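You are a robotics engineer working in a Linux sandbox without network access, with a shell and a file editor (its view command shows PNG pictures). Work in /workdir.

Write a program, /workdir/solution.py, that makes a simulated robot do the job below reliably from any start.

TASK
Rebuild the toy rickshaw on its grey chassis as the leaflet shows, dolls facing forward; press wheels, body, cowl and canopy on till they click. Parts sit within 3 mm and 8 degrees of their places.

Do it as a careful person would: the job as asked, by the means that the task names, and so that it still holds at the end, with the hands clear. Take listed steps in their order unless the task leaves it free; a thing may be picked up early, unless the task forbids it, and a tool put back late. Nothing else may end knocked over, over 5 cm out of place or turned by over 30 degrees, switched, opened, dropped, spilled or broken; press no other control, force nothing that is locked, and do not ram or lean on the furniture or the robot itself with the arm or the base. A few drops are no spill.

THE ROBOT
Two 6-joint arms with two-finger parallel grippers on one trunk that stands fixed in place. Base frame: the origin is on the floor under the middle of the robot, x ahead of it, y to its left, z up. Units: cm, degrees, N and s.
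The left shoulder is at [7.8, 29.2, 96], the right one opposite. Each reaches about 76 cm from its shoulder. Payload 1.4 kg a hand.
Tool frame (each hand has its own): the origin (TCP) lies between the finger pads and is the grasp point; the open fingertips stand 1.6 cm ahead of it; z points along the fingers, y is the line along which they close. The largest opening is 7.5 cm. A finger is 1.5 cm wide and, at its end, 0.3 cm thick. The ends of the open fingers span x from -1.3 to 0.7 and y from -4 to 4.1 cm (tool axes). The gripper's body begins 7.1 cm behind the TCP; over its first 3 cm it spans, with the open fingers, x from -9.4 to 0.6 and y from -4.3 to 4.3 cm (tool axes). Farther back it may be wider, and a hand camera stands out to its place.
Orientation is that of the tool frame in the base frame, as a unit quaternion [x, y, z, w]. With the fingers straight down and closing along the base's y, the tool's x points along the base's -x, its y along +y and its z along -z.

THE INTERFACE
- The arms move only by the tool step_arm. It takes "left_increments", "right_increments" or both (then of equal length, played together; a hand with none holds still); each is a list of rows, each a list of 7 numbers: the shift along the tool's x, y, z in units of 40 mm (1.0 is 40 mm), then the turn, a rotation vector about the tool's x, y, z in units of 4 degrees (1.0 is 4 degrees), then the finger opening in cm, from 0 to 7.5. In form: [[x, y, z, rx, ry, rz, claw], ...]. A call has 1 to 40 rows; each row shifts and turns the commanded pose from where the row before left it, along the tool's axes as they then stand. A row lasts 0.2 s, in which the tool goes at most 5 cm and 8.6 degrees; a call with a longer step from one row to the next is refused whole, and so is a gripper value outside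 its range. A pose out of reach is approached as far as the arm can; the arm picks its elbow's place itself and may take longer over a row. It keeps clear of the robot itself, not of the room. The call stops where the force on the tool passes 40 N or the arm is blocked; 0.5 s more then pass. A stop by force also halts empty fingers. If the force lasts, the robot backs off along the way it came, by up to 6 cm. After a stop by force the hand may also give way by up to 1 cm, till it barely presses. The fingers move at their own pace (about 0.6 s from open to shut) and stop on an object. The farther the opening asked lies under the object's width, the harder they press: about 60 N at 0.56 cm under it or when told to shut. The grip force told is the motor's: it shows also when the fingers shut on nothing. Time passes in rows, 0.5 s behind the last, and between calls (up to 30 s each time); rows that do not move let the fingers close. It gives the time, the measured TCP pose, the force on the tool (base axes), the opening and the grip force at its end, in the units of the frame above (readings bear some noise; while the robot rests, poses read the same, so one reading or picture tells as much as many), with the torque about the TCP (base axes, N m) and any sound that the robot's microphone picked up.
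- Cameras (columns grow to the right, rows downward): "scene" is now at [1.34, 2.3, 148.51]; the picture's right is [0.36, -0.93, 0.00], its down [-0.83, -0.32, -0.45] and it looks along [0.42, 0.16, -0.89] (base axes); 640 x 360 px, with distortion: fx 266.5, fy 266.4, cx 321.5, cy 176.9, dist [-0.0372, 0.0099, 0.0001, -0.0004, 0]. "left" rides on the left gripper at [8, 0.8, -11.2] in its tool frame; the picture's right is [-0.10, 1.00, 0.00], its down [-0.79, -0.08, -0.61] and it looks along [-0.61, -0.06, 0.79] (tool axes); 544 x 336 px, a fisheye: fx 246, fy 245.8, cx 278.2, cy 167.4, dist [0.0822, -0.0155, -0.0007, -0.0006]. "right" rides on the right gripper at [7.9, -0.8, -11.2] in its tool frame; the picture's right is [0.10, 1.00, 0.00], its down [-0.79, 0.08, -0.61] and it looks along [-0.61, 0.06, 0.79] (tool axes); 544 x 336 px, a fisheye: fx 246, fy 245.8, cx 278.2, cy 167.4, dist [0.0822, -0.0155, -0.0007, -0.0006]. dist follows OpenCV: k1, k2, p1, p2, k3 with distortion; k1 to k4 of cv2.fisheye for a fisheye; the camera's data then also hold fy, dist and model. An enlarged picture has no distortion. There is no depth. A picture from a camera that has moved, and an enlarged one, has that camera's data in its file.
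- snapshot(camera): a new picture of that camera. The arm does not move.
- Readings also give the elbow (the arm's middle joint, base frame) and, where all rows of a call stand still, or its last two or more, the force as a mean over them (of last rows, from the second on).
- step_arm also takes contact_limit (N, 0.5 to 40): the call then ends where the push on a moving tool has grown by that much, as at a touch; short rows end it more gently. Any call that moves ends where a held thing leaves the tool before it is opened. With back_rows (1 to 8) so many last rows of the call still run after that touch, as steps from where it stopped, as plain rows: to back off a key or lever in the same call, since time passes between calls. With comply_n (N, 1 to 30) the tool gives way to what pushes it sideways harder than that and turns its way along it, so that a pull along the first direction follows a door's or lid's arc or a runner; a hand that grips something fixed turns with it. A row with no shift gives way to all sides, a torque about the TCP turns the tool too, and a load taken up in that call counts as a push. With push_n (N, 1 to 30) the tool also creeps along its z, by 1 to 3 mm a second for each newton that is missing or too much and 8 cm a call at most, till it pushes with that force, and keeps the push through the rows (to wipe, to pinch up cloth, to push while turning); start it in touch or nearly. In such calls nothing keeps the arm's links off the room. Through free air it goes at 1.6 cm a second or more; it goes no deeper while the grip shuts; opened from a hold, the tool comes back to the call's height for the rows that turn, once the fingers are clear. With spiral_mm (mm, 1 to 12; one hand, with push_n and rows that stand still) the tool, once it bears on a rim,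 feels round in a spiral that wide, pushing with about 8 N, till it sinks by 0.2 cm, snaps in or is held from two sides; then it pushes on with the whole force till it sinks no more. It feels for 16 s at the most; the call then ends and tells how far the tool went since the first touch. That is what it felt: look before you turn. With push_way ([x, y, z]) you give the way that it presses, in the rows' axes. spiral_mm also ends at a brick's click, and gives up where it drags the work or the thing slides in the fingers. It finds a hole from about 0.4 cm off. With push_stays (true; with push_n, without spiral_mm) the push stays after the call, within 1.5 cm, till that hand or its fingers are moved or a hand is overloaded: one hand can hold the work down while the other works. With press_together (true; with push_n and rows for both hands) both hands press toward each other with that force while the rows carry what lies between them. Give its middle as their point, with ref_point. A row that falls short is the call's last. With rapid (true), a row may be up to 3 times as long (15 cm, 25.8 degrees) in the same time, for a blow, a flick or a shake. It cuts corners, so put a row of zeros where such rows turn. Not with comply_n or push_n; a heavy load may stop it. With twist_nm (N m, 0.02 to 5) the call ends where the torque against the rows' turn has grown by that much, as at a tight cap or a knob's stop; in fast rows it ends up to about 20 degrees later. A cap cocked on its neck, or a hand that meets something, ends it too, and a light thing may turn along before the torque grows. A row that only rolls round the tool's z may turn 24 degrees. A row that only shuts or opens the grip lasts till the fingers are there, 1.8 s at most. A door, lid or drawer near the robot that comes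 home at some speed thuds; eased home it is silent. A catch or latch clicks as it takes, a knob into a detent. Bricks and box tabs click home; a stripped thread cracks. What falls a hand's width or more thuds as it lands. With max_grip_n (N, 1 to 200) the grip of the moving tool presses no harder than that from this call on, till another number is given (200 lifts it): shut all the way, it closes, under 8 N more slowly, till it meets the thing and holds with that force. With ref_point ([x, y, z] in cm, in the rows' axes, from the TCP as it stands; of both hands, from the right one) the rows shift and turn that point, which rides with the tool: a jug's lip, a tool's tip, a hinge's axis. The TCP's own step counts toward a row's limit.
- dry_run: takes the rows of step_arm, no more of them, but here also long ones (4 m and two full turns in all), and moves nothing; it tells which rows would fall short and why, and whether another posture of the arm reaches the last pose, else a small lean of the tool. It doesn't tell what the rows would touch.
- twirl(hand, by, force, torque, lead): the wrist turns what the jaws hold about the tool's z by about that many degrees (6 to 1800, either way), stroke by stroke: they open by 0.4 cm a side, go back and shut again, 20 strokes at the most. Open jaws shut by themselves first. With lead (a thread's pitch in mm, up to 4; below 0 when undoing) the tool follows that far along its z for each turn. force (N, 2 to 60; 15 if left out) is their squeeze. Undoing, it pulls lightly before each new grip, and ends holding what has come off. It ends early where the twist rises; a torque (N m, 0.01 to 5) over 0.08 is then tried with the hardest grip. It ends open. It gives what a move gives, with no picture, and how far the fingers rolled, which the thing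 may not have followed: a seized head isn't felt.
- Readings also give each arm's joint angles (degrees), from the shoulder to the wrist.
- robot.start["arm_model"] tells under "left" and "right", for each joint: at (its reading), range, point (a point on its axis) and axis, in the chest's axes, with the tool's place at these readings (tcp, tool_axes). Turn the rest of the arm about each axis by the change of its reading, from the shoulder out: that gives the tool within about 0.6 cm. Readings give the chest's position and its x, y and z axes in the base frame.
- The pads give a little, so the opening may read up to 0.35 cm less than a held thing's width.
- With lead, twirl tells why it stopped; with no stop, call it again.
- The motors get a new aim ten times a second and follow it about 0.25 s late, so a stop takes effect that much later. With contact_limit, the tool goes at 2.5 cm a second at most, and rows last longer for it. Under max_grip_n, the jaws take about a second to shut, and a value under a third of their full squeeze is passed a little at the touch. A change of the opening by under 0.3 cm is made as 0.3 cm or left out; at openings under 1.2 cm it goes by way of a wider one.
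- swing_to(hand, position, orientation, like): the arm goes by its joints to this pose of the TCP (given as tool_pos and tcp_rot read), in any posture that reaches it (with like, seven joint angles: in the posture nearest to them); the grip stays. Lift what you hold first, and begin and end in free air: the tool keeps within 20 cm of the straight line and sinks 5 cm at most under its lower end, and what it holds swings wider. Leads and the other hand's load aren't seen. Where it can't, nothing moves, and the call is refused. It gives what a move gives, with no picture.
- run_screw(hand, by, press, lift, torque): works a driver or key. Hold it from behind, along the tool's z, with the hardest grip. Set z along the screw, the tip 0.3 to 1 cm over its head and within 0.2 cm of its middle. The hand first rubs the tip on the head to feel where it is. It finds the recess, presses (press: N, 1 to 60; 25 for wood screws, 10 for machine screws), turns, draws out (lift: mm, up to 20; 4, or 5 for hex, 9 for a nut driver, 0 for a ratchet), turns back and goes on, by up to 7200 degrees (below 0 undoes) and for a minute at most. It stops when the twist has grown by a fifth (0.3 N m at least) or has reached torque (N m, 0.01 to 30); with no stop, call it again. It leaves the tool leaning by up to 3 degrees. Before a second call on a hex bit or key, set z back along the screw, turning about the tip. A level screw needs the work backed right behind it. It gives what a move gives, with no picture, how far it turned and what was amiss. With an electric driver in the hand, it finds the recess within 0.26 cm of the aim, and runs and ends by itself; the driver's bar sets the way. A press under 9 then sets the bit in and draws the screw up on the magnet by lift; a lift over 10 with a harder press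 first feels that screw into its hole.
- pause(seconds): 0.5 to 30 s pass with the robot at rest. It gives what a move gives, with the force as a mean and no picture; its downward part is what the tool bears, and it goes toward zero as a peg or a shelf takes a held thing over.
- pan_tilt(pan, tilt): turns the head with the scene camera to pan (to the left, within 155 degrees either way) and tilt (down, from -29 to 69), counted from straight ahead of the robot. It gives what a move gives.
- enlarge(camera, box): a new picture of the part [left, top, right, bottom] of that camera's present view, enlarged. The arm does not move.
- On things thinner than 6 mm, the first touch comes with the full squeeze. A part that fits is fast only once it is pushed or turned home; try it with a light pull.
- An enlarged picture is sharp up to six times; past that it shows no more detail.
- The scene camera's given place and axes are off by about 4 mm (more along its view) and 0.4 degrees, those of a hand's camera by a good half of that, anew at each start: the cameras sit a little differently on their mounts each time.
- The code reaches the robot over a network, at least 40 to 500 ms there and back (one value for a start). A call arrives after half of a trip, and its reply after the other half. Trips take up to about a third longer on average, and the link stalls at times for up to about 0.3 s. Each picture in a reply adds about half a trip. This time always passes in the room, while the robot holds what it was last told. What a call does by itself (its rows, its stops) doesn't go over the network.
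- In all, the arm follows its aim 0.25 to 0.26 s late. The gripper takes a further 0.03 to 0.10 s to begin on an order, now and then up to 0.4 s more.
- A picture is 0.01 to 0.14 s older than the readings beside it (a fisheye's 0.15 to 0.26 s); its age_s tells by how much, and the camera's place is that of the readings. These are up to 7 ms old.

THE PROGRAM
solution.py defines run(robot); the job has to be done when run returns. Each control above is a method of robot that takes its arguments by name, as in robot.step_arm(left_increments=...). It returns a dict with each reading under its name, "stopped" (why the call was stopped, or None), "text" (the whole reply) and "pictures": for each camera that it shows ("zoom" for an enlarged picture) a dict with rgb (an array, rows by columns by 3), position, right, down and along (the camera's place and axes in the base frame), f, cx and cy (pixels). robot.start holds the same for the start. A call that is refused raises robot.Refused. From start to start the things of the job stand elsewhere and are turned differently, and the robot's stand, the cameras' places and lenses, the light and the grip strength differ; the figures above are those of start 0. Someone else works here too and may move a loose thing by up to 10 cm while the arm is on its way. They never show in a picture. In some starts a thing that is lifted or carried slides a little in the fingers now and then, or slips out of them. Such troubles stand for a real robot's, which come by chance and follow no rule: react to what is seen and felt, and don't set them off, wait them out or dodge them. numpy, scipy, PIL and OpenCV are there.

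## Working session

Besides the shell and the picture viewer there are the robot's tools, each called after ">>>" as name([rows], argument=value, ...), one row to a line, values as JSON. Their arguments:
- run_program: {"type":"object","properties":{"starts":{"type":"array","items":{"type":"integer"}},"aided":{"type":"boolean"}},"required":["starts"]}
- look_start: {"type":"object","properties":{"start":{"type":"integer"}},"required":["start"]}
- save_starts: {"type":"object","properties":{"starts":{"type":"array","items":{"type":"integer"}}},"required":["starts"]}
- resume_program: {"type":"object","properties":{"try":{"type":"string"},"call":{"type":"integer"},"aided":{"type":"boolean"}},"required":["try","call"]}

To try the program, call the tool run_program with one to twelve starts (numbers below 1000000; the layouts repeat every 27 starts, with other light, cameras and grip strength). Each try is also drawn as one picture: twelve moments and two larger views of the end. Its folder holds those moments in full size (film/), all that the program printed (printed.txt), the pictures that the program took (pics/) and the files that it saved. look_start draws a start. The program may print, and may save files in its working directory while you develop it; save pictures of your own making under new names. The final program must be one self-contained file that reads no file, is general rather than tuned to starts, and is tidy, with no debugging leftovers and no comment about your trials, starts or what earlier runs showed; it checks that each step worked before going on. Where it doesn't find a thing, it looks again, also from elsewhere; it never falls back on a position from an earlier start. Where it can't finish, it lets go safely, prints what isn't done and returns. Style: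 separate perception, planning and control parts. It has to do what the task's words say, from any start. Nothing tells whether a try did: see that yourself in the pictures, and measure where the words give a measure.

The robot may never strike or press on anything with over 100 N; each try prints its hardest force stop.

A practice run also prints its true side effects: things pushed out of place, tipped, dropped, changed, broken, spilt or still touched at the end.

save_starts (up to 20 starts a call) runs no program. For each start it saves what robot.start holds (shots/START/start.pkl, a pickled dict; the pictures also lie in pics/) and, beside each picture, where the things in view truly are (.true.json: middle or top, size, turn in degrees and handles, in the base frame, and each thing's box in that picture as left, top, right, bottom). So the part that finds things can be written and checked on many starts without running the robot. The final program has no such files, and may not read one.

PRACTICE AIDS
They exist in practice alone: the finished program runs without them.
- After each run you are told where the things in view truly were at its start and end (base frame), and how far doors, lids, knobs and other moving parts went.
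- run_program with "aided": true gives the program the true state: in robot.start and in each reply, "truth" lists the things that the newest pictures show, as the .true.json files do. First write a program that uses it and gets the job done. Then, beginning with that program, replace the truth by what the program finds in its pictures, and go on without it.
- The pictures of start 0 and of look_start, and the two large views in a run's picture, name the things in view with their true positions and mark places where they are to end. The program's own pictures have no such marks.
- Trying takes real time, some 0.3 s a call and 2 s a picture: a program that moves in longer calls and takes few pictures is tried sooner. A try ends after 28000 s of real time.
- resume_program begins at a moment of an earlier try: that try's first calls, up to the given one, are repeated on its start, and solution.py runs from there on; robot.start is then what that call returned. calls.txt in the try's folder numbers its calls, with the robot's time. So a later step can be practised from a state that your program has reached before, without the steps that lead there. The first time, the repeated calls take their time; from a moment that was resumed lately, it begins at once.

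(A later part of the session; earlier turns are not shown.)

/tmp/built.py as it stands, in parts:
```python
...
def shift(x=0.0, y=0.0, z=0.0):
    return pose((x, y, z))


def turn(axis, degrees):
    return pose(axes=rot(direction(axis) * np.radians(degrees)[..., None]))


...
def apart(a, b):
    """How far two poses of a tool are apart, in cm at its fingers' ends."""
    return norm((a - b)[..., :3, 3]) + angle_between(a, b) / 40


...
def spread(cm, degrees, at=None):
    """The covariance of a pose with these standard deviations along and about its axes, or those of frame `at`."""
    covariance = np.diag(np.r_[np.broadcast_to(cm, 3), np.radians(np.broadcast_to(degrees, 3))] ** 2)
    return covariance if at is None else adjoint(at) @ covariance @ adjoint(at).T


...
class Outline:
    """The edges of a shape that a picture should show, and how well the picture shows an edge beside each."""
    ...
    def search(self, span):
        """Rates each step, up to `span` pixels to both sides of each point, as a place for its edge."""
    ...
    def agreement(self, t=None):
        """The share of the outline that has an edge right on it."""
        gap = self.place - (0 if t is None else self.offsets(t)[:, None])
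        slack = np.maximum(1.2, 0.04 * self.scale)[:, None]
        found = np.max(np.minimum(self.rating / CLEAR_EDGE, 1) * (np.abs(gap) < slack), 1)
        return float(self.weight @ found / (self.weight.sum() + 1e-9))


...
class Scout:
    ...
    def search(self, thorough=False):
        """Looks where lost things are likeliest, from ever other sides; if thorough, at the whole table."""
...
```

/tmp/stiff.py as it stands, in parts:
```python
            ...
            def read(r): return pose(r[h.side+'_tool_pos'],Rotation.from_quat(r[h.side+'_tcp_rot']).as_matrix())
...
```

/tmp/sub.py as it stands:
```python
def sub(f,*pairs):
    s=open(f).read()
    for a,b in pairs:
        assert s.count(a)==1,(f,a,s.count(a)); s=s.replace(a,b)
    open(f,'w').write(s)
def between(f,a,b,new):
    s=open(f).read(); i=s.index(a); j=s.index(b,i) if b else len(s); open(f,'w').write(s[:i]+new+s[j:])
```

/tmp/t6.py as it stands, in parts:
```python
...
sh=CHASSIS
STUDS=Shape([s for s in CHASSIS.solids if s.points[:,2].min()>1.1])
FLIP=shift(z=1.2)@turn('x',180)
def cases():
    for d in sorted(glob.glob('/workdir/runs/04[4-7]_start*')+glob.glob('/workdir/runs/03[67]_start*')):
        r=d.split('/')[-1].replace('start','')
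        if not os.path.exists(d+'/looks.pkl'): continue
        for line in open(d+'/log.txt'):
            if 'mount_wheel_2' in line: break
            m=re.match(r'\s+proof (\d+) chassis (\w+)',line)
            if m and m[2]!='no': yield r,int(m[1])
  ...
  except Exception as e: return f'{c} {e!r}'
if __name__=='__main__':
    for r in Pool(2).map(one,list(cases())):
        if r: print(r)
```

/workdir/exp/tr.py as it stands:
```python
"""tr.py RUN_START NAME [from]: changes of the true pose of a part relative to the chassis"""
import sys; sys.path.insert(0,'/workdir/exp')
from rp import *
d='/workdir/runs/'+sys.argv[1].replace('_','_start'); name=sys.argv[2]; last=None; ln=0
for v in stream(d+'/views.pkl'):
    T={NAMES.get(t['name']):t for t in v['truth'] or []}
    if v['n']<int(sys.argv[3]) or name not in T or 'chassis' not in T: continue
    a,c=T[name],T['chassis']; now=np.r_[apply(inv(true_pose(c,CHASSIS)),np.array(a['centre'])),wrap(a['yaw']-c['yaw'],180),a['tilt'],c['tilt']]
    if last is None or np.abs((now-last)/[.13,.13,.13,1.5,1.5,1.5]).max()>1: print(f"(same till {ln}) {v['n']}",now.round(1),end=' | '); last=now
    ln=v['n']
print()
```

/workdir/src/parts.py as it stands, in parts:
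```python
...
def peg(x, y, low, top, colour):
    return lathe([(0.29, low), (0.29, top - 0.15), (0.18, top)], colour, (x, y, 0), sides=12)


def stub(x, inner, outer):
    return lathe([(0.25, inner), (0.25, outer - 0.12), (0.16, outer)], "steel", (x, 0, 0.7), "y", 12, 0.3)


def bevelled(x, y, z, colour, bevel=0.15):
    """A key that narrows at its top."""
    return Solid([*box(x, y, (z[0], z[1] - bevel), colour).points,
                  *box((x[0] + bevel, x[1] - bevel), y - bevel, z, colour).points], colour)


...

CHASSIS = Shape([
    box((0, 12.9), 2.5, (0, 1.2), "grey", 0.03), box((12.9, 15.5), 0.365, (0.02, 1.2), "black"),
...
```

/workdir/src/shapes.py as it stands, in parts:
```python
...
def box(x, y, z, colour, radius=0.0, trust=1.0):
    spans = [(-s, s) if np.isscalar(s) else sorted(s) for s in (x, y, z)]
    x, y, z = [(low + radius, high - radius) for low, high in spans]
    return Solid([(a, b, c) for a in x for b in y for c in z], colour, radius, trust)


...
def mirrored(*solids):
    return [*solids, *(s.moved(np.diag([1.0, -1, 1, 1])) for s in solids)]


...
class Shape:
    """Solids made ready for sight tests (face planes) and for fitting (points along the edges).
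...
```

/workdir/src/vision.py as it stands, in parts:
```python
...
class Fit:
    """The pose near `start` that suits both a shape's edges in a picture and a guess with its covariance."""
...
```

```bash
cd /workdir && sed -n 1,200p src/spot.py; grep -n -A22 "^class Shape" src/shapes.py; grep -n -A12 "def joined" src/shapes.py
```

```text
import cv2
import numpy as np
from numpy.lib.stride_tricks import sliding_window_view
from scipy.spatial import ConvexHull
from geo import *
from vision import *
from parts import HEAD


def resemblance(seen, colours):
    """How much tones, taken relative to the table's, look like each of some colours lit from above: from 0 to 1."""
    wanted = 0.75 * (tones(colours) - tones(COLOURS["table"]))
    off, strength, hue = seen[..., None, :] - wanted, norm(wanted[:, 1:]), unit(wanted[:, 1:] + 1e-6)
    paler, beside = np.sum(off[..., 1:] * hue, -1), off[..., 1] * hue[:, 1] - off[..., 2] * hue[:, 0]
    misfit = ((off[..., 0] / 0.33) ** 2 + (paler / (0.07 + 0.35 * strength)) ** 2
              + (beside / (0.07 + 0.15 * strength)) ** 2)
    return np.exp(-0.5 * misfit) * np.clip(norm(seen)[..., None] / (norm(wanted) + 1e-3) * 4 - 0.8, 0, 1)


def bareness(seen):
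    """How much such tones look like the table, a tray or a faint shadow on them."""
    return np.clip((seen[..., 0] + 0.45) / 0.35, 0, 1) * np.clip((0.4 - norm(seen[..., 1:])) / 0.2, 0, 1)


def swollen(image, pixels):
    return cv2.dilate(image, cv2.getStructuringElement(cv2.MORPH_ELLIPSE, (2 * int(pixels) + 1,) * 2))


def edge_maps(picture, slack):
    """For sixteen directions, how clearly the picture grows lighter that way within so many pixels of each one."""
    slopes = np.dstack(np.gradient(picture.blurred(1)[..., 0])[::-1])
    turned = (slopes @ axes for axes in np.float32(turn("z", np.arange(16) * 22.5)[:, :2, :2]))
    clear = (np.maximum(each[..., 0] - 1.2 * np.abs(each[..., 1]) - 0.004, 0) for each in turned)
    return np.array([cv2.GaussianBlur(swollen(each / (each + 0.015), slack), (0, 0), slack / 2) for each in clear])


def facing(picture, shape, poses, others):
    """For some turns of a doll about its axis, how well its skin and hair lie where the picture shows them."""
    head, steps = apply(poses[0], HEAD), np.linspace(-0.75, 0.75, 30)
    disc = np.array([(a, b, 0) for a in steps for b in steps if np.hypot(a, b) < 0.75])
    rays = unit(head + disc @ frame_along(head, (0, 1, 0)).T)
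    rays = rays[first_hits(others, rays)[0] > norm(head)]
    white = np.median(picture.tones[picture.tones[..., 0] >= np.percentile(picture.tones[..., 0], 80)], 0)
    warmth = (picture.sample(picture.pixels(rays)[None])[0] - white) @ (0, 1, -1) if len(rays) else np.zeros(0)
    skin = [np.all(first_hits([(shape, t)], rays)[1] == COLOURS["skin"], 1) for t in poses]
    return skin @ np.clip((warmth - 0.22) / 0.12, -1, 1)


class Overview:
    """A picture of the table from above, made ready for seeking things in it. Poses are in the camera's frame."""

    STRIDE = 3

    def __init__(self, picture, table, known):
        self.picture = picture
        self.pixels = np.stack(np.meshgrid(*(np.arange(1, size, self.STRIDE) for size in picture.size)), -1)
        self.rays = picture.rays(self.pixels)
        self.update(table, known)
        self.scale = picture.focal[0] / np.percentile(self.distances(self.rays, 0), 30)
        coarse, size = picture.sample(self.pixels, picture.blurred(1.4)), self.scale / self.STRIDE
        white = np.median(coarse[(coarse[..., 0] >= np.percentile(coarse[..., 0], 65))], 0)
        light = cv2.morphologyEx(coarse[..., 0], cv2.MORPH_CLOSE, np.ones((int(9 * size),) * 2))
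        light = cv2.GaussianBlur(np.maximum(light, white[0] - 0.3), (0, 0), 2 * size)
        self.tones = picture.tones - white
        self.tones[..., 0] += white[0] - cv2.resize(light, tuple(picture.size))

    def update(self, table, known):
        """`table` is a level pose on the table's top; `known` holds the shapes and poses of what is known there."""
        self.table, self.known = table, known
        self.cover = first_hits(known, self.rays.reshape(-1, 3))[0].reshape(self.rays.shape[:2])

    def distances(self, rays, height):
        """How far along each ray it is to this height over the table."""
        return (self.table[:3, 3] @ self.table[:3, 2] + height) / np.minimum(rays @ self.table[:3, 2], -0.05)

    def shows(self, points, margin=4):
        """Which points are in the picture and not behind anything known."""
        pixels = self.picture.pixels(points)
        cells = np.clip(pixels // self.STRIDE, 0, np.array(self.cover.shape[::-1]) - 1).astype(int)
        return self.picture.inside(pixels, margin) & (self.cover[cells[..., 1], cells[..., 0]] > norm(points) - 1)

    def seen(self, pixels, blur):
        return self.picture.sample(pixels, cv2.GaussianBlur(self.tones, (0, 0), blur))

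    def spots(self, shape, likely, count):
        """Rays toward the patches that have the colours and the size of a shape. `likely` is a test for points."""
        size, distances = shape.reach * self.scale / self.STRIDE, self.distances(self.rays, 1.2)
        alike = resemblance(self.seen(self.pixels, 1), shape.main_colours).astype(np.float32)
        ends = np.rint(2 * size * (1 + turn("z", np.arange(0, 180, 15))[:, None, :2, 0] * [[1], [-1]])).astype(int)
        rods = [cv2.line(np.zeros((int(4 * size) + 2,) * 2, np.uint8), *map(tuple, pair.tolist()), 1) for pair in ends]
        too_long = np.max([cv2.morphologyEx(swollen(alike, 1), cv2.MORPH_OPEN, rod) for rod in rods], 0)
        alike -= too_long.reshape(alike.shape)
        alike = np.maximum(alike, 0) * (1 - swollen(np.uint8(self.cover < distances + 1), 1))[..., None]
        near, far = (cv2.GaussianBlur(alike, (0, 0), share * size).reshape(alike.shape) for share in (0.35, 1.3))
        merit = np.sqrt(np.maximum(near - far, 0)).mean(-1)
        peaks = (merit >= swollen(merit, 0.6 * size)) & (merit > 0.12)
        peaks[peaks] = likely(apply(inv(self.table), self.rays[peaks] * distances[peaks, None]))
        return self.rays[peaks][np.argsort(-merit[peaks])[:count]]

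    def guesses(self, shape, ray):
        """Tries a shape in each rest and heading near a ray; gives merits and poses, the best first."""
        cell, inner, slide = shape.reach / 10, 12, 7
        axes, distance = frame_along(ray, (0, 1, 0)), self.distances(ray, 1.2)
        steps = np.arange(-inner - slide, inner + slide + 1) * cell
        rays = unit(ray * distance + steps[:, None, None] * axes[:, 0] + steps[:, None] * axes[:, 1])
        pixels = self.picture.pixels(rays)
        seen = self.seen(pixels, max(0.5, 0.35 * cell * self.scale))
        seen[..., 0] -= np.clip(np.percentile(seen[..., 0], 55), -0.3, 0)
        colours, kinds = np.unique(shape.colours, axis=0, return_inverse=True)
        layers = np.dstack([resemblance(seen, colours), bareness(seen)])
        cover = first_hits(self.known, rays.reshape(-1, 3))[0].reshape(rays.shape[:2])
        cover[~self.picture.inside(pixels)] = 0
        layers[np.isfinite(cover), -1] = 0.75
        layers[cover < distance + 1, :-1] = 0.25
        windows = sliding_window_view(layers, (2 * inner + 1,) * 2, (0, 1)).reshape((2 * slide + 1) ** 2, -1)
        shifts, core = (rays[rim:-rim, rim:-rim].reshape(-1, 3) for rim in (inner, slide))
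        found = []
        for rest, _ in shape.rests:
            height = apply(rest, shape.middle)[2] + 0.2
            alike = (shape.alike or 24) if abs(rest[2, 2]) > 0.9 else 1
            for turned in pose(axes=self.table[:3, :3]) @ turn("z", np.arange(0, 360 / alike, 15)) @ rest:
                turned[:3, 3] = -turned[:3, :3] @ shape.middle
                t = pose(ray * self.distances(ray, height)) @ turned
                depth, solid = shape.cast(inv(t)[:3, 3], core @ t[:3, :3])
                within = np.isfinite(depth)
                ring = swollen(np.uint8(within).reshape(2 * inner + 1, -1), 2).ravel() - within
                inside = (kinds.ravel()[solid] == np.arange(len(colours))[:, None]) * within
                merits = (windows[:, :inside.size] @ inside.ravel() / within.sum()
                          * (windows[:, inside.size:] @ ring / ring.sum()))
                best = shifts[merits.argmax()]
                found.append((merits.max() + 0.03 * (rest[2, 2] > 0.9),
                              pose(best * self.distances(best, height)) @ turned))
        return sorted(found, key=lambda entry: -entry[0])

    def sharpened(self, picture, shape, guesses):
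        """Slides guesses to where their outlines stand out best in a sharper picture; keeps the unlike ones."""
        scale, found, unlike = picture.focal[0] / norm(apply(guesses[0][1], shape.middle)), [], []
        maps = edge_maps(picture, (0.06 + 0.025 * shape.reach) * scale)
        steps = np.rint(np.linspace(-1.4, 1.4, 25) * scale)
        slides = np.stack(np.meshgrid(steps, steps), -1).reshape(-1, 2)
        for merit, t in guesses[:70]:
            outline = Outline(picture, shape, t, (), 50)
            if merit > 0.55 * guesses[0][0] and outline.distinct.sum() > 5:
                ways = np.rint(heading(outline.outward * np.sign(outline.contrast[:, :1])) / 22.5).astype(int) % 16
                pixels = np.clip(outline.pixel + slides[:, None], 0, picture.size - 1).astype(int)
                gains = np.average(maps[ways, pixels[..., 1], pixels[..., 0]], 1, outline.weight * outline.distinct)
                gains -= 0.04 * norm(slides) / scale
                middle = apply(t, shape.middle)
                ray = picture.rays(picture.pixels(middle) + slides[gains.argmax()])
                slide = ray * (middle @ self.table[:3, 2]) / (ray @ self.table[:3, 2]) - middle
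                found.append(((merit + 2 * gains.max()) / 3, pose(slide) @ t))
        for merit, t in sorted(found, key=lambda entry: -entry[0]):
            if all(angle_between(t, shape.nearest_alike(other, t)) > 50 for _, other in unlike):
                unlike.append((merit, t))
        return unlike

    def proof(self, picture, shape, guesses, doubt):
        """Fits guesses in a sharper picture. Gives the best fit, marked as `sure` or not, or None if none is good.
        `doubt` is that of the table's pose."""
        fits, guesses = [], self.sharpened(picture, shape, guesses)
        for count, (likeness, t) in enumerate(guesses[:10]):
            best = max((fit.agreement for fit, *_ in fits), default=None)
            settled = best and (best < min(0.12 * count, 0.5) or best > 0.95 and likeness < 0.85 * guesses[0][0])
            if settled or likeness < 0.6 * guesses[0][0]:
                break
            middle = apply(t, shape.middle)
            level = inv(t) @ pose(middle, self.table[:3, :3])
            sight = inv(t) @ pose(middle, frame_along(middle, (0, 1, 0)))
            lever = adjoint(inv(t @ level) @ self.table)
            unsure, aside = np.sqrt(np.diag(lever @ doubt @ lever.T)), 0.1 + 0.04 * shape.reach
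            covariance = spread((aside, aside, 0.35 + 1.2 * unsure[2]), 0, sight)
            covariance += spread(0, (*(2 + 4 / shape.reach + np.degrees(unsure[3:5])), 8), level)
            fit = best_fit(picture, shape, t, covariance, self.known)
            chief, colours = self.colouring(shape, fit.pose)
            if chief > 0.28 and fit.extent > 2 * shape.reach and self.has_room(shape, fit.pose):
                fits.append((fit, likeness, chief, colours))
            elif not fits and count > 3:
                break
        if not fits:
            return None
        extent = max((fit for fit, *_ in fits), key=lambda fit: fit.merit).extent
        ratings = np.array([(fit.merit - 0.5) * fit.extent / extent + 0.3 * (likeness + colours)
                            for fit, likeness, _, colours in fits])
        best, likeness, chief, _ = fits[ratings.argmax()]
        rivals = [shape.turn_between(fit.pose, best.pose) > 35 for fit, *_ in fits]
        merit = best.merit * min(1, 0.25 + best.extent / Outline(picture, shape, best.pose).weight.sum())
        best.sure = bool(merit > 0.78 and np.all(ratings[rivals] < ratings.max() - 0.08))
        return best if merit > 0.72 or merit > 0.5 and merit + 0.5 * (chief + likeness) > 1.25 else None

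    def colouring(self, shape, t):
        """How well the picture shows a shape's colours at a pose: its chief colour, and all of them."""
        middle, steps = apply(t, shape.middle), np.linspace(-shape.reach, shape.reach, 45)
        axes = frame_along(middle, (0, 1, 0))
        rays = unit(middle + steps[:, None, None] * axes[:, 0] + steps[:, None] * axes[:, 1]).reshape(-1, 3)
        depth, colours = first_hits([(shape, t)], rays)
        shown = (depth < first_hits(self.known, rays)[0]) & self.picture.inside(self.picture.pixels(rays))
        if not shown.any():
            return 0, 0
        colours, kinds = np.unique(colours[shown], axis=0, return_inverse=True)
        seen = self.seen(self.picture.pixels(rays[shown])[None], 0.5)[0]
55:class Shape:
56-    """Solids made ready for sight tests (face planes) and for fitting (points along the edges).
57-    `alike` tells in how many ways it can be turned about z with no change to be seen (0: in any way);
58-    `pinches` are (middle, axis, width, cost) of the places where two fingers can hold it;
59-    a pale thing is known by its thin `lines`, and by its `prints`: for some colours, the points that have it."""
60-
61-    def __init__(self, solids, pinches=(), alike=1, round_=False, spacing=0.2, lines=None, prints=()):
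62-        self.solids, self.pinches, self.alike, self.round = solids, pinches, alike, round_
63-        self.lines, self.prints = lines, prints
64-        self.hulls = [ConvexHull(solid.points) for solid in solids]
65-        planes, starts, rows = [], [], []
66-        for index, (solid, hull) in enumerate(zip(solids, self.hulls)):
67-            faces = hull.equations
68-            if solid.radius > 0.05:
69-                bevels = (faces[:, None] + faces[hull.neighbors]).reshape(-1, 4)
70-                faces = np.vstack([faces, bevels / norm(bevels[:, :3])[:, None]])
71-            faces = faces[np.unique(faces.round(4), axis=0, return_index=True)[1]]
72-            starts.append(sum(map(len, planes)))
73-            planes.append(faces - [0, 0, 0, solid.radius])
74-            if solid.trust > 0:
75-                rows += [(*row, index) for row in self._edge_points(hull, spacing)]
76-        self.planes, self.starts = np.vstack(planes).astype(np.float32), np.array(starts)
77-        rows = np.array(rows).reshape(-1, 14)
107:    def joined(self, placed):
108-        """This shape together with some others, each at its pose on it."""
109-        added = [solid.moved(t) for other, t in placed for solid in other.solids]
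110-        return Shape([*self.solids, *added], self.pinches) if added else self
111-
112-    def nearest_alike(self, t, other):
113-        """Of the poses in which the shape looks as it does in `t`, the one that is nearest to another."""
114-        poses = t @ turn("z", np.arange(0, 360, 360 / (self.alike or 360)))
115-        return poses[angle_between(poses, other).argmin()]
116-
117-    def turn_between(self, t, other):
118-        """By how many degrees two poses differ, but for turns that change little to be seen."""
119-        return angle_to(t[:3, 2], other[:3, 2]) if self.round else angle_between(self.nearest_alike(t, other), other)
```

```bash
cd /workdir && python - <<'EOF'
exec(open('/tmp/sub.py').read())
sub('src/shapes.py',
('''    a pale thing is known by its thin `lines`, and by its `prints`: for some colours, the points that have it."""

    def __init__(self, solids, pinches=(), alike=1, round_=False, spacing=0.2, lines=None, prints=()):''',
'''    a pale thing is known by its thin `lines`, and by its `prints`: for some colours, the points that have it;
    one that looks much the same when turned over has a `flip`: that turn, and the shape of what tells it apart."""

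    def __init__(self, solids, pinches=(), alike=1, round_=False, spacing=0.2, lines=None, prints=(), flip=None):'''),
('self.lines, self.prints = lines, prints','self.lines, self.prints, self.flip = lines, prints, flip'),
('Shape([*self.solids, *added], self.pinches) if','Shape([*self.solids, *added], self.pinches, flip=self.flip) if'))
between('src/parts.py','CHASSIS = Shape([','WHEEL = ','''STUDS = [bevelled((8.5, 9.27), 0.84, (1.2, 1.93), "grey"), *mirrored(*(peg(x, 1.3, 1.2, 2, "grey") for x in (3.52, 12.01)))]
CHASSIS = Shape([
    box((0, 12.9), 2.5, (0, 1.2), "grey", 0.03), box((12.9, 15.5), 0.365, (0.02, 1.2), "black"),
    box((-0.28, 0), 2.38, (0.28, 0.81), "black"), *mirrored(stub(2.82, 2.5, 3.3), stub(14.73, 0.365, 1.19)), *STUDS],
    [((x, 0, 0.6), "y", 5.0, abs(x - 7.5) / 4) for x in (1.0, 4.8, 6.0, 7.2, 8.6, 10.2, 11.6)],
    flip=(shift(z=1.2) @ turn("x", 180), Shape(STUDS)))
''')
sub('src/spot.py',
('''        extent = max((fit for fit, *_ in fits), key=lambda fit: fit.merit).extent
        ratings = np.array([(fit.merit - 0.5) * fit.extent / extent + 0.3 * (likeness + colours)
                            for fit, likeness, _, colours in fits])
''','''        first, *looks = max(fits, key=lambda entry: entry[0].merit)
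        if shape.flip:
            flipped = first.pose @ shape.flip[0]
            fits.append((Fit(picture, shape, flipped, spread(0.12, 1.5), self.known, flipped, 0.15), *looks))
        ratings = np.array([(fit.merit - 0.5) * fit.extent / first.extent + 0.3 * (likeness + colours) + self.marks(fit)
                            for fit, likeness, _, colours in fits])
'''),
('''    def colouring(self''','''    def marks(self, fit):
        """How much it speaks for a fit that the picture shows what tells a shape's top from its underside."""
        marks = fit.shape.flip and Outline(fit.picture, fit.shape.flip[1], fit.pose, [(fit.shape, fit.pose), *self.known])
        return 0.13 * marks.weight.sum() * (marks.search(4).agreement() - 0.3) if marks and len(marks) > 5 else 0

    def colouring(self'''))
EOF
grep -n -B2 -A8 "^STUDS" src/parts.py; python exp/wrap.py w src/parts.py; python exp/wrap.py w src/spot.py; awk 'length>120{print FILENAME": "FNR}' src/*.py; cat /tmp/sub.py; grep -n -A8 "def has_room" src/spot.py
```

```text
45-
46-
47:STUDS = [bevelled((8.5, 9.27), 0.84, (1.2, 1.93), "grey"), *mirrored(*(peg(x, 1.3, 1.2, 2, "grey") for x in (3.52, 12.01)))]
48-CHASSIS = Shape([
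49-    box((0, 12.9), 2.5, (0, 1.2), "grey", 0.03), box((12.9, 15.5), 0.365, (0.02, 1.2), "black"),
50-    box((-0.28, 0), 2.38, (0.28, 0.81), "black"), *mirrored(stub(2.82, 2.5, 3.3), stub(14.73, 0.365, 1.19)), *STUDS],
51-    [((x, 0, 0.6), "y", 5.0, abs(x - 7.5) / 4) for x in (1.0, 4.8, 6.0, 7.2, 8.6, 10.2, 11.6)],
52-    flip=(shift(z=1.2) @ turn("x", 180), Shape(STUDS)))
53-WHEEL = Shape([lathe([(1.55, 0), (1.7, 0.22), (1.7, 0.87), (1.55, 1.02)], "black", sides=32),
54-               lathe([(1.1, 0.9), (1.1, 1.025)], "hub", sides=24, trust=0.5),
55-               lathe([(0.3, -0.005), (0.3, 0.1)], "hole", sides=12, trust=0.7)],
#####
src/parts.py
STUDS = [bevelled((8.5, 9.27), 0.84, (1.2, 1.93), "grey"),
         *mirrored(*(peg(x, 1.3, 1.2, 2, "grey") for x in (3.52, 12.01)))]
#####
src/spot.py
        marks = fit.shape.flip and Outline(fit.picture, fit.shape.flip[1], fit.pose,
                                           [(fit.shape, fit.pose), *self.known])
def sub(f,*pairs):
    s=open(f).read()
    for a,b in pairs:
        assert s.count(a)==1,(f,a,s.count(a)); s=s.replace(a,b)
    open(f,'w').write(s)
def between(f,a,b,new):
    s=open(f).read(); i=s.index(a); j=s.index(b,i) if b else len(s); open(f,'w').write(s[:i]+new+s[j:])
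214:    def has_room(self, shape, t):
215-        """Whether a shape can be at a pose, and is mostly in sight there."""
216-        skin = np.column_stack([apply(t, shape.skin[:, :3]), shape.skin[:, 3]])
217-        return self.shows(skin[:, :3]).mean() > 0.6 and all(other.gap(at, skin) > -0.45 for other, at in self.known)
218-
219-    def ridges(self, sign):
220-        """For eight directions, how much each pixel looks like a thin bright (1) or dark (-1) line on pale ground."""
221-        light, width, maps = self.tones[..., 0], max(2.0, (0.3 + 0.08 * sign) * self.scale), []
222-        offsets = np.stack(np.meshgrid(*[np.arange(-12, 13)] * 2, 0), -1)[:, :, 0]
```

```bash
cd /workdir && python - <<'EOF'
s=open('/tmp/t6.py').read()
s=s.replace("STUDS=Shape([s for s in CHASSIS.solids if s.points[:,2].min()>1.1])","STUDS=CHASSIS.flip[1]")
s=s[:s.index("if __name__")]+'''if __name__=='__main__':
    rs=[r for r in Pool(2).map(one,list(cases())) if r]
    print(len(rs),'cases; up',sum(' up 1' in r for r in rs),'sure',sum('sure 1' in r for r in rs))
    for r in rs:
        if 'up 1 sure 1' not in r: print(r)
'''
open('/tmp/t6.py','w').write(s)
EOF
time timeout 570 python /tmp/t6.py 2>&1 | tail -30
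```

```text
114 cases; up 114 sure 113
046_65:71 up 1 sure 0 merit 0.73 dist 44 dip 12 studs [0.71 3.7 ] null [0.01 0.02]
real	2m43.559s
user	5m21.582s
sys	0m1.508s
```

```bash
cd /workdir && cat /tmp/stub.py && cp /tmp/stub.py solution.py && cp -r src /tmp/src_063 && cat exp/lg.sh
```

```text
import sys; sys.path.insert(0,'/workdir/exp')
import harness
def run(robot):
    harness.main(robot, cap=1400)
# lg.sh RUN_START [from to]  summary, or the full log between two calls
f=/workdir/runs/${1/_/_start}/log.txt
if [ -z "$2" ]; then echo "== $1"; grep -E "CHECKPOINT|PRINT|STOP|SOUND|MISSED|BLOCKED|SHORT|Error|END|CHEAT|  put |hand_over|pushed.*False" $f | sed -E 's/CHECKPOINT/CP/; s/ clock.*//; s/ +/ /g; s/ at \[.*//; s/ ag .*//; s/Trying to [^:]*://; s/PRINT/!!/' | cut -c1-${W:-70} | awk '{printf "%s%s",($1=="CP"?"\n":" |"),$0}' | cut -c1-${L:-600}; echo
else awk -v a=$2 -v b=$3 '{for(i=1;i<=NF&&i<5;i++) if($i ~ /^[0-9]+$/){n=$i;break}; if(n>=a&&n<=b) print}' $f | sed -E 's/ +/ /g; s/\[ /[/g; s/ \]/]/g' | cut -c1-${W:-170}; fi
```

>>> run_program(starts=[83,84,85,86,95,96], aided=true)

```text
start 83: the program ran to its end; ended at 1536 s after 1075 calls; force stops 0; side effects: none; picture: runs/063_start83/film.png
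truly, at the start (base frame, cm): rickshaw chassis middle [54.4, 16.6, 75.0], turned -177.0 degrees; rear bench middle [55.1, 48.2, 76.4], turned -93.0 degrees; passenger doll middle [54.7, 40.2, 76.4], turned -93.0 degrees; driver seat middle [41.7, 2.8, 76.0], turned -91.0 degrees; driver doll middle [54.8, -3.6, 76.4], turned -3.0 degrees; handlebar middle [60.6, -10.3, 75.3], turned 164.0 degrees; toy suitcase middle [41.4, -18.3, 75.2], turned -91.0 degrees; rickshaw wheel middle [45.8, 60.2, 74.9], turned -93.0 degrees; rickshaw wheel middle [45.4, 53.2, 74.9], turned -93.0 degrees; rickshaw wheel middle [45.0, 46.3, 74.9], turned -93.0 degrees; rickshaw wheel middle [44.6, 39.3, 74.9], turned -93.0 degrees; rear body middle [55.7, 57.8, 76.0], turned -93.0 degrees; front cowl middle [51.9, 1.3, 75.7], turned -91.0 degrees; rickshaw canopy middle [49.2, -12.7, 77.6], turned 102.0 degrees; cream parts tray middle [51.0, 49.4, 74.7], turned -93.0 degrees; white parts tray middle [46.7, -8.4, 74.8], turned -91.0 degrees
truly, at the end (base frame, cm): rickshaw chassis middle [44.2, 20.5, 76.0], turned -141.0 degrees; rear bench middle [48.7, 24.0, 79.1], turned -141.0 degrees; passenger doll middle [48.4, 23.7, 80.4], turned -141.0 degrees; driver seat middle [43.4, 19.9, 77.8], turned -142.0 degrees; driver doll middle [43.2, 19.8, 80.2], turned -140.0 degrees; handlebar middle [41.6, 18.4, 79.4], turned -142.0 degrees; toy suitcase middle [46.6, 22.4, 85.3], turned 39.0 degrees; rickshaw wheel middle [38.1, 16.9, 75.7], turned 39.0 degrees; rickshaw wheel middle [39.3, 15.4, 75.7], turned 39.0 degrees; rickshaw wheel middle [46.0, 25.9, 75.7], turned 39.0 degrees; rickshaw wheel middle [49.9, 21.1, 75.7], turned 39.0 degrees; rear body middle [47.5, 23.1, 77.8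], turned -141.0 degrees; front cowl middle [39.9, 17.1, 77.6], turned -141.0 degrees; rickshaw canopy middle [45.3, 21.3, 82.1], turned -141.0 degrees; cream parts tray middle [51.0, 49.4, 74.7], turned -93.0 degrees; white parts tray middle [46.7, -8.4, 74.8], turned -91.0 degrees

start 84: the program ran to its end; ended at 1068 s after 807 calls; force stops 0; side effects: none; picture: runs/063_start84/film.png
truly, at the start (base frame, cm): rickshaw chassis middle [49.1, 14.6, 75.0], turned 33.0 degrees; rear bench middle [63.6, 39.1, 76.4], turned -92.0 degrees; passenger doll middle [63.3, 31.1, 76.4], turned -92.0 degrees; driver seat middle [52.4, -7.9, 76.0], turned -93.0 degrees; driver doll middle [72.4, -21.3, 76.0], turned -57.0 degrees; handlebar middle [66.4, -26.4, 75.7], turned 50.0 degrees; toy suitcase middle [49.2, -16.7, 75.2], turned -18.0 degrees; rickshaw wheel middle [53.9, 50.9, 74.9], turned -92.0 degrees; rickshaw wheel middle [53.7, 43.9, 74.9], turned -92.0 degrees; rickshaw wheel middle [53.5, 36.9, 74.9], turned -92.0 degrees; rickshaw wheel middle [53.3, 29.9, 74.9], turned -92.0 degrees; rear body middle [63.8, 48.8, 76.0], turned -92.0 degrees; front cowl middle [62.5, -9.8, 75.7], turned -93.0 degrees; rickshaw canopy middle [48.0, -31.0, 77.5], turned -106.0 degrees; cream parts tray middle [59.4, 40.3, 74.7], turned -92.0 degrees
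truly, at the end (base frame, cm): rickshaw chassis middle [50.3, 5.6, 76.0], turned 180.0 degrees; rear bench middle [56.0, 5.6, 79.1], turned -180.0 degrees; passenger doll middle [55.6, 5.6, 80.4], turned -176.0 degrees; driver seat middle [49.1, 5.7, 77.8], turned 180.0 degrees; driver doll middle [48.9, 5.7, 80.2], turned -180.0 degrees; handlebar middle [46.8, 5.7, 79.4], turned 0.0 degrees; toy suitcase middle [53.3, 5.6, 85.3], turned 0.0 degrees; rickshaw wheel middle [43.2, 6.6, 75.7], turned 0.0 degrees; rickshaw wheel middle [43.2, 4.7, 75.7], turned 0.0 degrees; rickshaw wheel middle [55.0, 2.5, 75.7], turned 0.0 degrees; rear body middle [54.4, 5.6, 77.8], turned -180.0 degrees; front cowl middle [44.8, 5.6, 77.6], turned -179.0 degrees; rickshaw canopy middle [51.6, 5.6, 82.1], turned -180.0 degrees; cream parts tray middle [59.4, 40.3, 74.7], turned -92.0 degrees; white parts tray middle [57.0, -19.3, 74.8], turned -93.0 degrees

start 85: the program ran to its end; ended at 1295 s after 874 calls; force stops 0; side effects: none; picture: runs/063_start85/film.png
truly, at the start (base frame, cm): rickshaw chassis middle [50.2, 14.2, 75.0], turned 122.0 degrees; rear bench middle [50.6, 46.3, 76.4], turned -80.0 degrees; passenger doll middle [51.9, 38.4, 76.4], turned -80.0 degrees; driver seat middle [37.7, -0.4, 76.0], turned -90.0 degrees; driver doll middle [57.6, -12.6, 76.0], turned 25.0 degrees; handlebar middle [40.1, -23.0, 75.7], turned 132.0 degrees; toy suitcase middle [36.5, -9.4, 75.2], turned -23.0 degrees; rickshaw wheel middle [38.8, 55.9, 74.9], turned -80.0 degrees; rickshaw wheel middle [40.0, 49.0, 74.9], turned -80.0 degrees; rickshaw wheel middle [41.2, 42.1, 74.9], turned -80.0 degrees; rickshaw wheel middle [42.3, 35.2,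 74.9], turned -80.0 degrees; rear body middle [49.0, 55.8, 76.0], turned -80.0 degrees; front cowl middle [47.9, -1.7, 75.7], turned -90.0 degrees; rickshaw canopy middle [48.5, -15.0, 77.6], turned 81.0 degrees; cream parts tray middle [46.3, 46.6, 74.7], turned -80.0 degrees; white parts tray middle [42.9, -11.5, 74.8], turned -90.0 degrees
truly, at the end (base frame, cm): rickshaw chassis middle [35.8, 12.8, 76.0], turned 180.0 degrees; rear bench middle [41.4, 12.9, 79.1], turned 180.0 degrees; passenger doll middle [41.0, 12.9, 80.4], turned 179.0 degrees; driver seat middle [34.8, 12.9, 77.8], turned 180.0 degrees; driver doll middle [34.7, 12.9, 80.2], turned -180.0 degrees; handlebar middle [32.4, 12.8, 79.3], turned 179.0 degrees; toy suitcase middle [38.9, 12.9, 85.3], turned -1.0 degrees; rickshaw wheel middle [28.8, 13.8, 75.7], turned 0.0 degrees; rickshaw wheel middle [28.8, 11.8, 75.7], turned 0.0 degrees; rickshaw wheel middle [40.6, 15.9, 75.7], turned 180.0 degrees; rickshaw wheel middle [40.6, 9.7, 75.7], turned 0.0 degrees; rear body middle [40.0, 12.8, 77.8], turned 180.0 degrees; front cowl middle [30.3, 12.8, 77.5], turned -180.0 degrees; rickshaw canopy middle [37.2, 12.8, 82.1], turned 179.0 degrees; cream parts tray middle [46.3, 46.9, 74.7], turned -81.0 degrees; white parts tray middle [42.9, -11.5, 74.8], turned -90.0 degrees

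start 86: the program ran to its end; ended at 1386 s after 938 calls; force stops 0; side effects: none; picture: runs/063_start86/film.png
truly, at the start (base frame, cm): rickshaw chassis middle [49.9, 11.8, 75.0], turned 15.0 degrees; rear bench middle [59.9, 44.4, 76.4], turned -71.0 degrees; passenger doll middle [62.5, 36.9, 76.4], turned -71.0 degrees; driver seat middle [48.3, -0.6, 76.0], turned -84.0 degrees; driver doll middle [45.7, -19.8, 76.4], turned -172.0 degrees; handlebar middle [50.6, -24.3, 74.9], turned -2.0 degrees; toy suitcase middle [46.4, -14.6, 75.2], turned 147.0 degrees; rickshaw wheel middle [46.7, 52.1, 74.9], turned -71.0 degrees; rickshaw wheel middle [49.0, 45.5, 74.9], turned -71.0 degrees; rickshaw wheel middle [51.3, 38.8, 74.9], turned -71.0 degrees; rickshaw wheel middle [53.6, 32.2, 74.9], turned -71.0 degrees; rear body middle [56.8, 53.5, 76.0], turned -71.0 degrees; front cowl middle [58.6, -0.9, 75.7], turned -84.0 degrees; rickshaw canopy middle [56.1, -13.5, 77.6], turned -81.0 degrees; cream parts tray middle [55.6, 44.0, 74.7], turned -71.0 degrees
truly, at the end (base frame, cm): rickshaw chassis middle [47.1, 14.9, 76.0], turned -179.0 degrees; rear bench middle [52.8, 15.0, 79.1], turned -179.0 degrees; passenger doll middle [52.3, 15.1, 80.4], turned -179.0 degrees; driver seat middle [45.9, 14.9, 77.8], turned -179.0 degrees; driver doll middle [45.8, 14.9, 80.2], turned -179.0 degrees; handlebar middle [43.6, 14.9, 79.4], turned 0.0 degrees; toy suitcase middle [50.1, 15.0, 85.3], turned -179.0 degrees; rickshaw wheel middle [40.0, 15.7, 75.7], turned 1.0 degrees; rickshaw wheel middle [40.0, 13.8, 75.7], turned 1.0 degrees; rickshaw wheel middle [51.7, 18.1, 75.7], turned -180.0 degrees; rickshaw wheel middle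 [51.9, 11.9, 75.7], turned 1.0 degrees; rear body middle [51.2, 15.0, 77.8], turned -179.0 degrees; front cowl middle [41.6, 14.8, 77.6], turned -179.0 degrees; rickshaw canopy middle [48.4, 15.0, 82.1], turned -179.0 degrees; cream parts tray middle [55.6, 44.0, 74.7], turned -71.0 degrees; white parts tray middle [54.5, -11.2, 74.8], turned -85.0 degrees

start 95: the program ran to its end; ended at 1254 s after 934 calls; force stops 0; side effects: none; picture: runs/063_start95/film.png
truly, at the start (base frame, cm): rickshaw chassis middle [40.7, 1.8, 75.0], turned -96.0 degrees; rear bench middle [55.6, 31.2, 76.4], turned -85.0 degrees; passenger doll middle [56.3, 23.3, 76.4], turned -85.0 degrees; driver seat middle [44.2, -16.7, 76.0], turned -99.0 degrees; driver doll middle [46.0, -31.8, 76.4], turned -9.0 degrees; handlebar middle [57.0, -28.6, 74.9], turned 101.0 degrees; toy suitcase middle [44.0, -36.2, 75.2], turned -156.0 degrees; rickshaw wheel middle [44.6, 41.8, 74.9], turned -85.0 degrees; rickshaw wheel middle [45.2, 34.8, 74.9], turned -85.0 degrees; rickshaw wheel middle [45.8, 27.8, 74.9], turned -85.0 degrees; rickshaw wheel middle [46.5, 20.8, 74.9], turned -85.0 degrees; rear body middle [54.7, 40.8, 76.0], turned -85.0 degrees; front cowl middle [54.1, -19.5, 75.7], turned -99.0 degrees; rickshaw canopy middle [51.7, -34.9, 77.6], turned -99.0 degrees; cream parts tray middle [51.3, 31.8, 74.7], turned -85.0 degrees; white parts tray middle [47.7, -28.5, 74.8], turned -99.0 degrees
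truly, at the end (base frame, cm): rickshaw chassis middle [42.8, 1.3, 76.0], turned 164.0 degrees; rear bench middle [48.3, -0.3, 79.1], turned 164.0 degrees; passenger doll middle [47.8, -0.2, 80.4], turned 167.0 degrees; driver seat middle [41.7, 1.6, 77.8], turned 163.0 degrees; driver doll middle [41.6, 1.6, 80.2], turned 164.0 degrees; handlebar middle [39.5, 2.3, 79.4], turned -17.0 degrees; toy suitcase middle [45.8, 0.5, 85.3], turned -16.0 degrees; rickshaw wheel middle [36.3, 4.2, 75.7], turned 164.0 degrees; rickshaw wheel middle [35.8, 2.4, 75.7], turned 164.0 degrees; rickshaw wheel middle [48.2, 2.9, 75.7], turned -16.0 degrees; rickshaw wheel middle [46.5, -3.0, 75.7], turned -16.0 degrees; rear body middle [46.8, 0.2, 77.8], turned 164.0 degrees; front cowl middle [37.5, 2.9, 77.6], turned 164.0 degrees; rickshaw canopy middle [44.1, 1.0, 82.1], turned 164.0 degrees; white parts tray middle [47.7, -28.5, 74.8], turned -99.0 degrees; cream parts tray middle [51.3, 31.8, 74.7], turned -85.0 degrees

start 96: the program ran to its end; ended at 1358 s after 903 calls; force stops 1, the hardest at 40 N; side effects: none; picture: runs/063_start96/film.png
truly, at the start (base frame, cm): rickshaw chassis middle [49.6, 18.4, 75.0], turned -14.0 degrees; rear bench middle [60.6, 44.4, 76.4], turned -81.0 degrees; passenger doll middle [61.8, 36.5, 76.4], turned -81.0 degrees; driver seat middle [47.6, -3.0, 76.0], turned -92.0 degrees; driver doll middle [60.6, -10.5, 76.4], turned 57.0 degrees; handlebar middle [44.9, -20.7, 75.7], turned -61.0 degrees; toy suitcase middle [50.4, -21.5, 75.2], turned -119.0 degrees; rickshaw wheel middle [49.0, 54.3, 74.9], turned -81.0 degrees; rickshaw wheel middle [50.0, 47.3, 74.9], turned -81.0 degrees; rickshaw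 wheel middle [51.1, 40.4, 74.9], turned -81.0 degrees; rickshaw wheel middle [52.2, 33.5, 74.9], turned -81.0 degrees; rear body middle [59.1, 53.9, 76.0], turned -81.0 degrees; front cowl middle [57.7, -4.6, 75.7], turned -92.0 degrees; rickshaw canopy middle [57.2, -20.4, 77.6], turned 88.0 degrees; cream parts tray middle [56.3, 44.8, 74.7], turned -81.0 degrees; white parts tray middle [52.5, -14.3, 74.8], turned -92.0 degrees
truly, at the end (base frame, cm): rickshaw chassis middle [45.1, 10.2, 76.0], turned -179.0 degrees; rear bench middle [50.8, 10.4, 79.1], turned -179.0 degrees; passenger doll middle [61.8, 36.5, 76.4], turned -81.0 degrees; driver seat middle [43.3, 19.6, 75.5], turned 177.0 degrees; driver doll middle [44.1, 10.2, 79.0], turned -178.0 degrees; handlebar middle [41.8, 10.1, 79.4], turned 1.0 degrees; toy suitcase middle [50.4, -21.5, 75.2], turned -119.0 degrees; rickshaw wheel middle [38.1, 11.0, 75.7], turned 1.0 degrees; rickshaw wheel middle [38.1, 9.0, 75.7], turned 1.0 degrees; rickshaw wheel middle [49.8, 13.4, 75.7], turned -179.0 degrees; rickshaw wheel middle [50.0, 7.2, 75.7], turned 1.0 degrees; rear body middle [49.3, 10.3, 77.8], turned -179.0 degrees; front cowl middle [39.7, 10.1, 77.6], turned -179.0 degrees; rickshaw canopy middle [57.2, -20.4, 77.6], turned 88.0 degrees; cream parts tray middle [56.3, 44.8, 74.7], turned -81.0 degrees; white parts tray middle [52.5, -14.3, 74.8], turned -92.0 degrees
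```

```bash
cd /workdir && L=900 W=70 bash exp/lg.sh 063_96 | tail -22; for s in 83 84 85 86 95; do echo "== $s"; cat runs/063_start$s/printed.txt | cut -c1-110 | tail -8; done
```

```text
== 063_96

CP look_around call 0
CP mount_wheel_1 call 72 | BLOCKED 79 left [-0.04 0.09 0.11 0.05 0.35 -0.09] [-2.3 0.8 3.3] | put 82 chassis left w 4.99 | SOUND 139 snap
CP mount_wheel_2 call 146 | SOUND 186 snap
CP mount_wheel_3 call 192 | put 192 chassis right w 4.99 | SOUND 257 snap
CP mount_wheel_4 call 262 | SOUND 304 snap
CP stand_the_chassis_on_its_wheels call 310 | put 310 chassis right w 5.01 | put 336 chassis left w 5.01
CP mount_the_body call 348 | SOUND 394 snap
CP mount_the_cowl call 398 | put 410 cowl left w 2.39 | SOUND 457 snap
CP mount_the_seat call 461
CP mount_the_bench call 509 | STOP 548 stopped in row 1 (left hand): the force on the tool passed i | pushed 549 False
CP mount_the_handlebar call 576 | see 578 r block MISSED | see 591 l seat MISSED
CP mount_the_driver call 614 | put 633 driver right w 1.77 | see 660 r seat MISSED | see 662 l seat MISSED | see 663 r seat MISSED | see 666 l seat MISSED | see 667 r seat MISSED | see 672 l seat MISSED | see 673 r seat MISSED | pushed 678 False | see 680 l seat MISSED | see 681 r seat MISSED | see 683 l seat MISSED | see 684 r seat MISSED | see 689 l seat MISSED | see 690 r seat MISSED | pushed 696 False | see 698 l seat MISSED | see 699 r seat MISSED | see 701 l seat MISSED | see 702 r seat MISSED | see 705 l seat MISSED | see 706 r seat MISSED | pushed 714 False | see 716 l seat MISSED | see 717 r seat MISSED | see 719 l seat MISSED | see 720 r seat MISSED | see 725 l seat MISSED | see 726 r seat MISSED | pushed 730 False | see 732 l seat MISSED | see 733 r seat MISSED | see 735 l seat MISSED | see 736 r seat MISSED |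 see 741 l seat MISSED | see 742 r seat MISSED | pushed 746 False | 
CP mount_the_driver call 809 |!! 816  no grasp of the driver will do
CP mount_the_driver call 816 |!! 840  no grasp of the driver will do
CP mount_the_driver call 840 |!! 850  no grasp of the driver will do
CP mount_the_driver call 850 | see 872 r block MISSED |!! 879  no grasp of the driver will do
CP mount_the_driver call 879 |!! 890  no grasp of the driver will do
CP mount_the_driver call 890 |!! 901  no grasp of the driver will do |!! 903 Not done: mount the driver, mount the passenger, mount the cano |END 903 1358.1 237

== 83
== 84
== 85
== 86
== 95
```

```bash
cd /workdir && W=170 bash exp/lg.sh 063_96 528 596 | grep -v "see .* \(chassis\|cowl\)" | head -80; python exp/tr.py 063_96 seat 500 | head -12
```

```text
 see 528 l bench ag 0.97 ext 9 sur 0.8 [0.01 0. -0. -0.1 -0.04 0.11]
 see 529 r bench ag 0.96 ext 14 sur 1.1 [-0.01 0.02 -0.03 0.07 -0.11 -0.09]
 see 535 l bench ag 0.94 ext 6 sur 0.8 [0. -0. 0. 0.11 -0.03 -0.06]
 see 536 r bench ag 0.89 ext 14 sur 0.6 [-0.01 0.01 0. -0.02 -0.05 -0.01]
 see 541 l bench ag 0.96 ext 6 sur 0.6 [0. -0. 0. 0.07 -0. -0.03]
 see 542 r bench ag 0.85 ext 14 sur 1.0 [-0.01 0.02 0. -0.03 -0.04 -0.03]
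 push 546 bench off [-0.06 -0. 0.8 -0.02 0.13 0.25]
 547 [-0.06 0.03 0.67 -0.03 -0.02 0.25] F [-0. -0.3 0.3]
 STOP 548 stopped in row 1 (left hand): the force on the tool passed its limit at 40 N (the readings are from after the stop); the commanded pose is now the mea
 548 [-0.05 0.09 0.74 0.14 -0.01 0.11] F [-1.7 -0.35 0.63]
 549 [-0.02 0.15 0.78 0.23 -0.26 0.02] F [0.69 -0.03 -0.81]
 pushed 549 False
 see 551 l bench ag 0.97 ext 9 sur 0.4 [0. -0.01 -0.01 -0.26 0.03 0.36]
 see 552 r bench ag 0.98 ext 14 sur 0.7 [-0.01 -0.02 0.03 -0.24 0.05 -0.24]
 see 554 l bench ag 0.97 ext 9 sur 0.6 [0. 0. 0. -0.03 -0.02 0.1]
 see 555 r bench ag 0.98 ext 14 sur 0.6 [-0.01 -0.01 0.01 -0.01 -0.01 -0.06]
 see 561 l bench ag 0.97 ext 6 sur 0.8 [0. -0. 0. 0.11 -0.04 -0.08]
 see 562 r bench ag 0.81 0.82 0.82 ext 14 sur 0.5 [-0.01 0.01 0. -0. -0.03 0.02]
 see 564 l bench ag 0.97 ext 6 sur 0.6 [0. -0. 0. 0.07 -0.02 -0.05]
 see 565 r bench ag 0.62 0.64 0.68 ext 14 sur 0.4 [-0. 0. 0. -0.01 -0. -0.01]
 push 565 bench off [0.02 0.02 0.73 -0.01 0.04 -0.02]
 566 [-0.03 -0.01 0.55 0.06 0.08 0.16] F [-0.29 0.41 0.3]
 567 [-0.06 -0.05 0.25 -0.1 -0.04 0.11] F [-0.9 0.02 0.21]
 568 [-0.03 -0.02 0.05 0.08 0.14 0.14] F [-3.16 0.19 2.44]
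 569 [-0.01 -0.05 0. -0. 0.06 0.14] F [-1.66 0.06 2.92]
 570 [0.03 0.03 -0.07 0.22 -0.05 0.19] F [-0.67 -0.76 3.31]
 571 [0.03 0.03 0.01 0.22 -0.05 0.16] F [-0.16 0.12 2.4]
 pushed 571 True
 grip 573 left 1.73 -> 1.75 0.2 [-0.1 0.5 0.5]
 see 576 r bench ag 0.71 ext 13 sur 0.8 [-0.01 -0.03 0.01 0.03 -0.03 0.17]
 see 576 l bench ag 0.98 ext 7 sur 0.6 [0.01 -0. 0.01 0.22 -0.14 -0.38]
 verify 576 bench True 0.97/7 0.71/13 0.96/7 0.81/10
 SEATS 576 sea 0.05/0 ben 0.03/0 TRUE sea [-0.3 -1.2 0.4] y-5 t20 ben y0
CHECKPOINT mount_the_handlebar call 576 clock 850.6 cpu 133
 take 576 handlebar right w 3.4 at [-0.3 0. 0.64] z [-0.45 0. -0.89] x [0.89 0. -0.45] 
 see 578 r handlebar ag 0.99 ext 11 sur 2.0 [0.43 0.17 -0.17 0.41 -0.31 0.25]
 see 578 r suitcase ag 0.98 ext 20 sur 1.0 [0.02 0.05 -0.03 0.38 0.15 0.11]
 see 578 r block MISSED ag 0.05 0.54 0.54 ext 6 sur 0.0 [0. 0. 0. -0. -0. 0.]
 see 580 r handlebar ag 0.99 ext 12 sur 1.0 [-0.02 0.04 0.03 0.08 0. -0.05]
 grip 584 right 0 -> 3.29 54.9 [0.4 1.2 0.1]
 see 586 r handlebar ag 0.99 ext 10 sur 0.6 [-0.02 -0.01 0.03 0.17 0.3 0.27]
 make_way 586 left
 get_free 586 left
 view 589 left True [28.11 34.67 85.9]
 see 590 r handlebar ag 0.94 ext 10 sur 0.5 [0.03 0.01 0.02 0.15 0.1 0.02]
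 see 591 l seat MISSED ag 0.05 ext 7 sur 0.2 [-0. 0. 0. -0. 0. 0.]
 see 591 l bench ag 0.59 ext 10 sur 0.7 [-0.03 0.01 -0.01 0.1 -0.11 0.21]
 see 593 r handlebar ag 0.83 0.84 0.93 ext 10 sur 0.3 [0.02 0. 0. 0.07 0.18 0.07]
 see 594 l handlebar ag 0.94 ext 5 sur 1.0 [-0.09 0.01 -0.1 -0.05 -0.06 0.01]
 see 596 r handlebar ag 0.78 0.90 0.94 ext 10 sur 0.7 [0.01 0. 0.01 0.09 0.02 0.17]
(same till 0) 508 [ 8.7 -0.   2.8  0.   0.   0. ] | (same till 542) 551 [ 8.6 -1.2  3.2 -5.  20.   0. ] | (same till 673) 680 [ 8.7 -1.   3.2 -4.  20.   0. ] | (same till 684) 689 [ 8.8 -1.   3.2 -2.  19.   0. ] | (same till 706) 716 [ 8.7 -1.1  3.2  0.  20.   0. ] | (same till 736) 741 [ 8.8 -1.3  3.2  1.  20.   0. ] | (same till 775) 786 [ 9.2 -9.4  0.5 -4.  90.   0. ] | 
```

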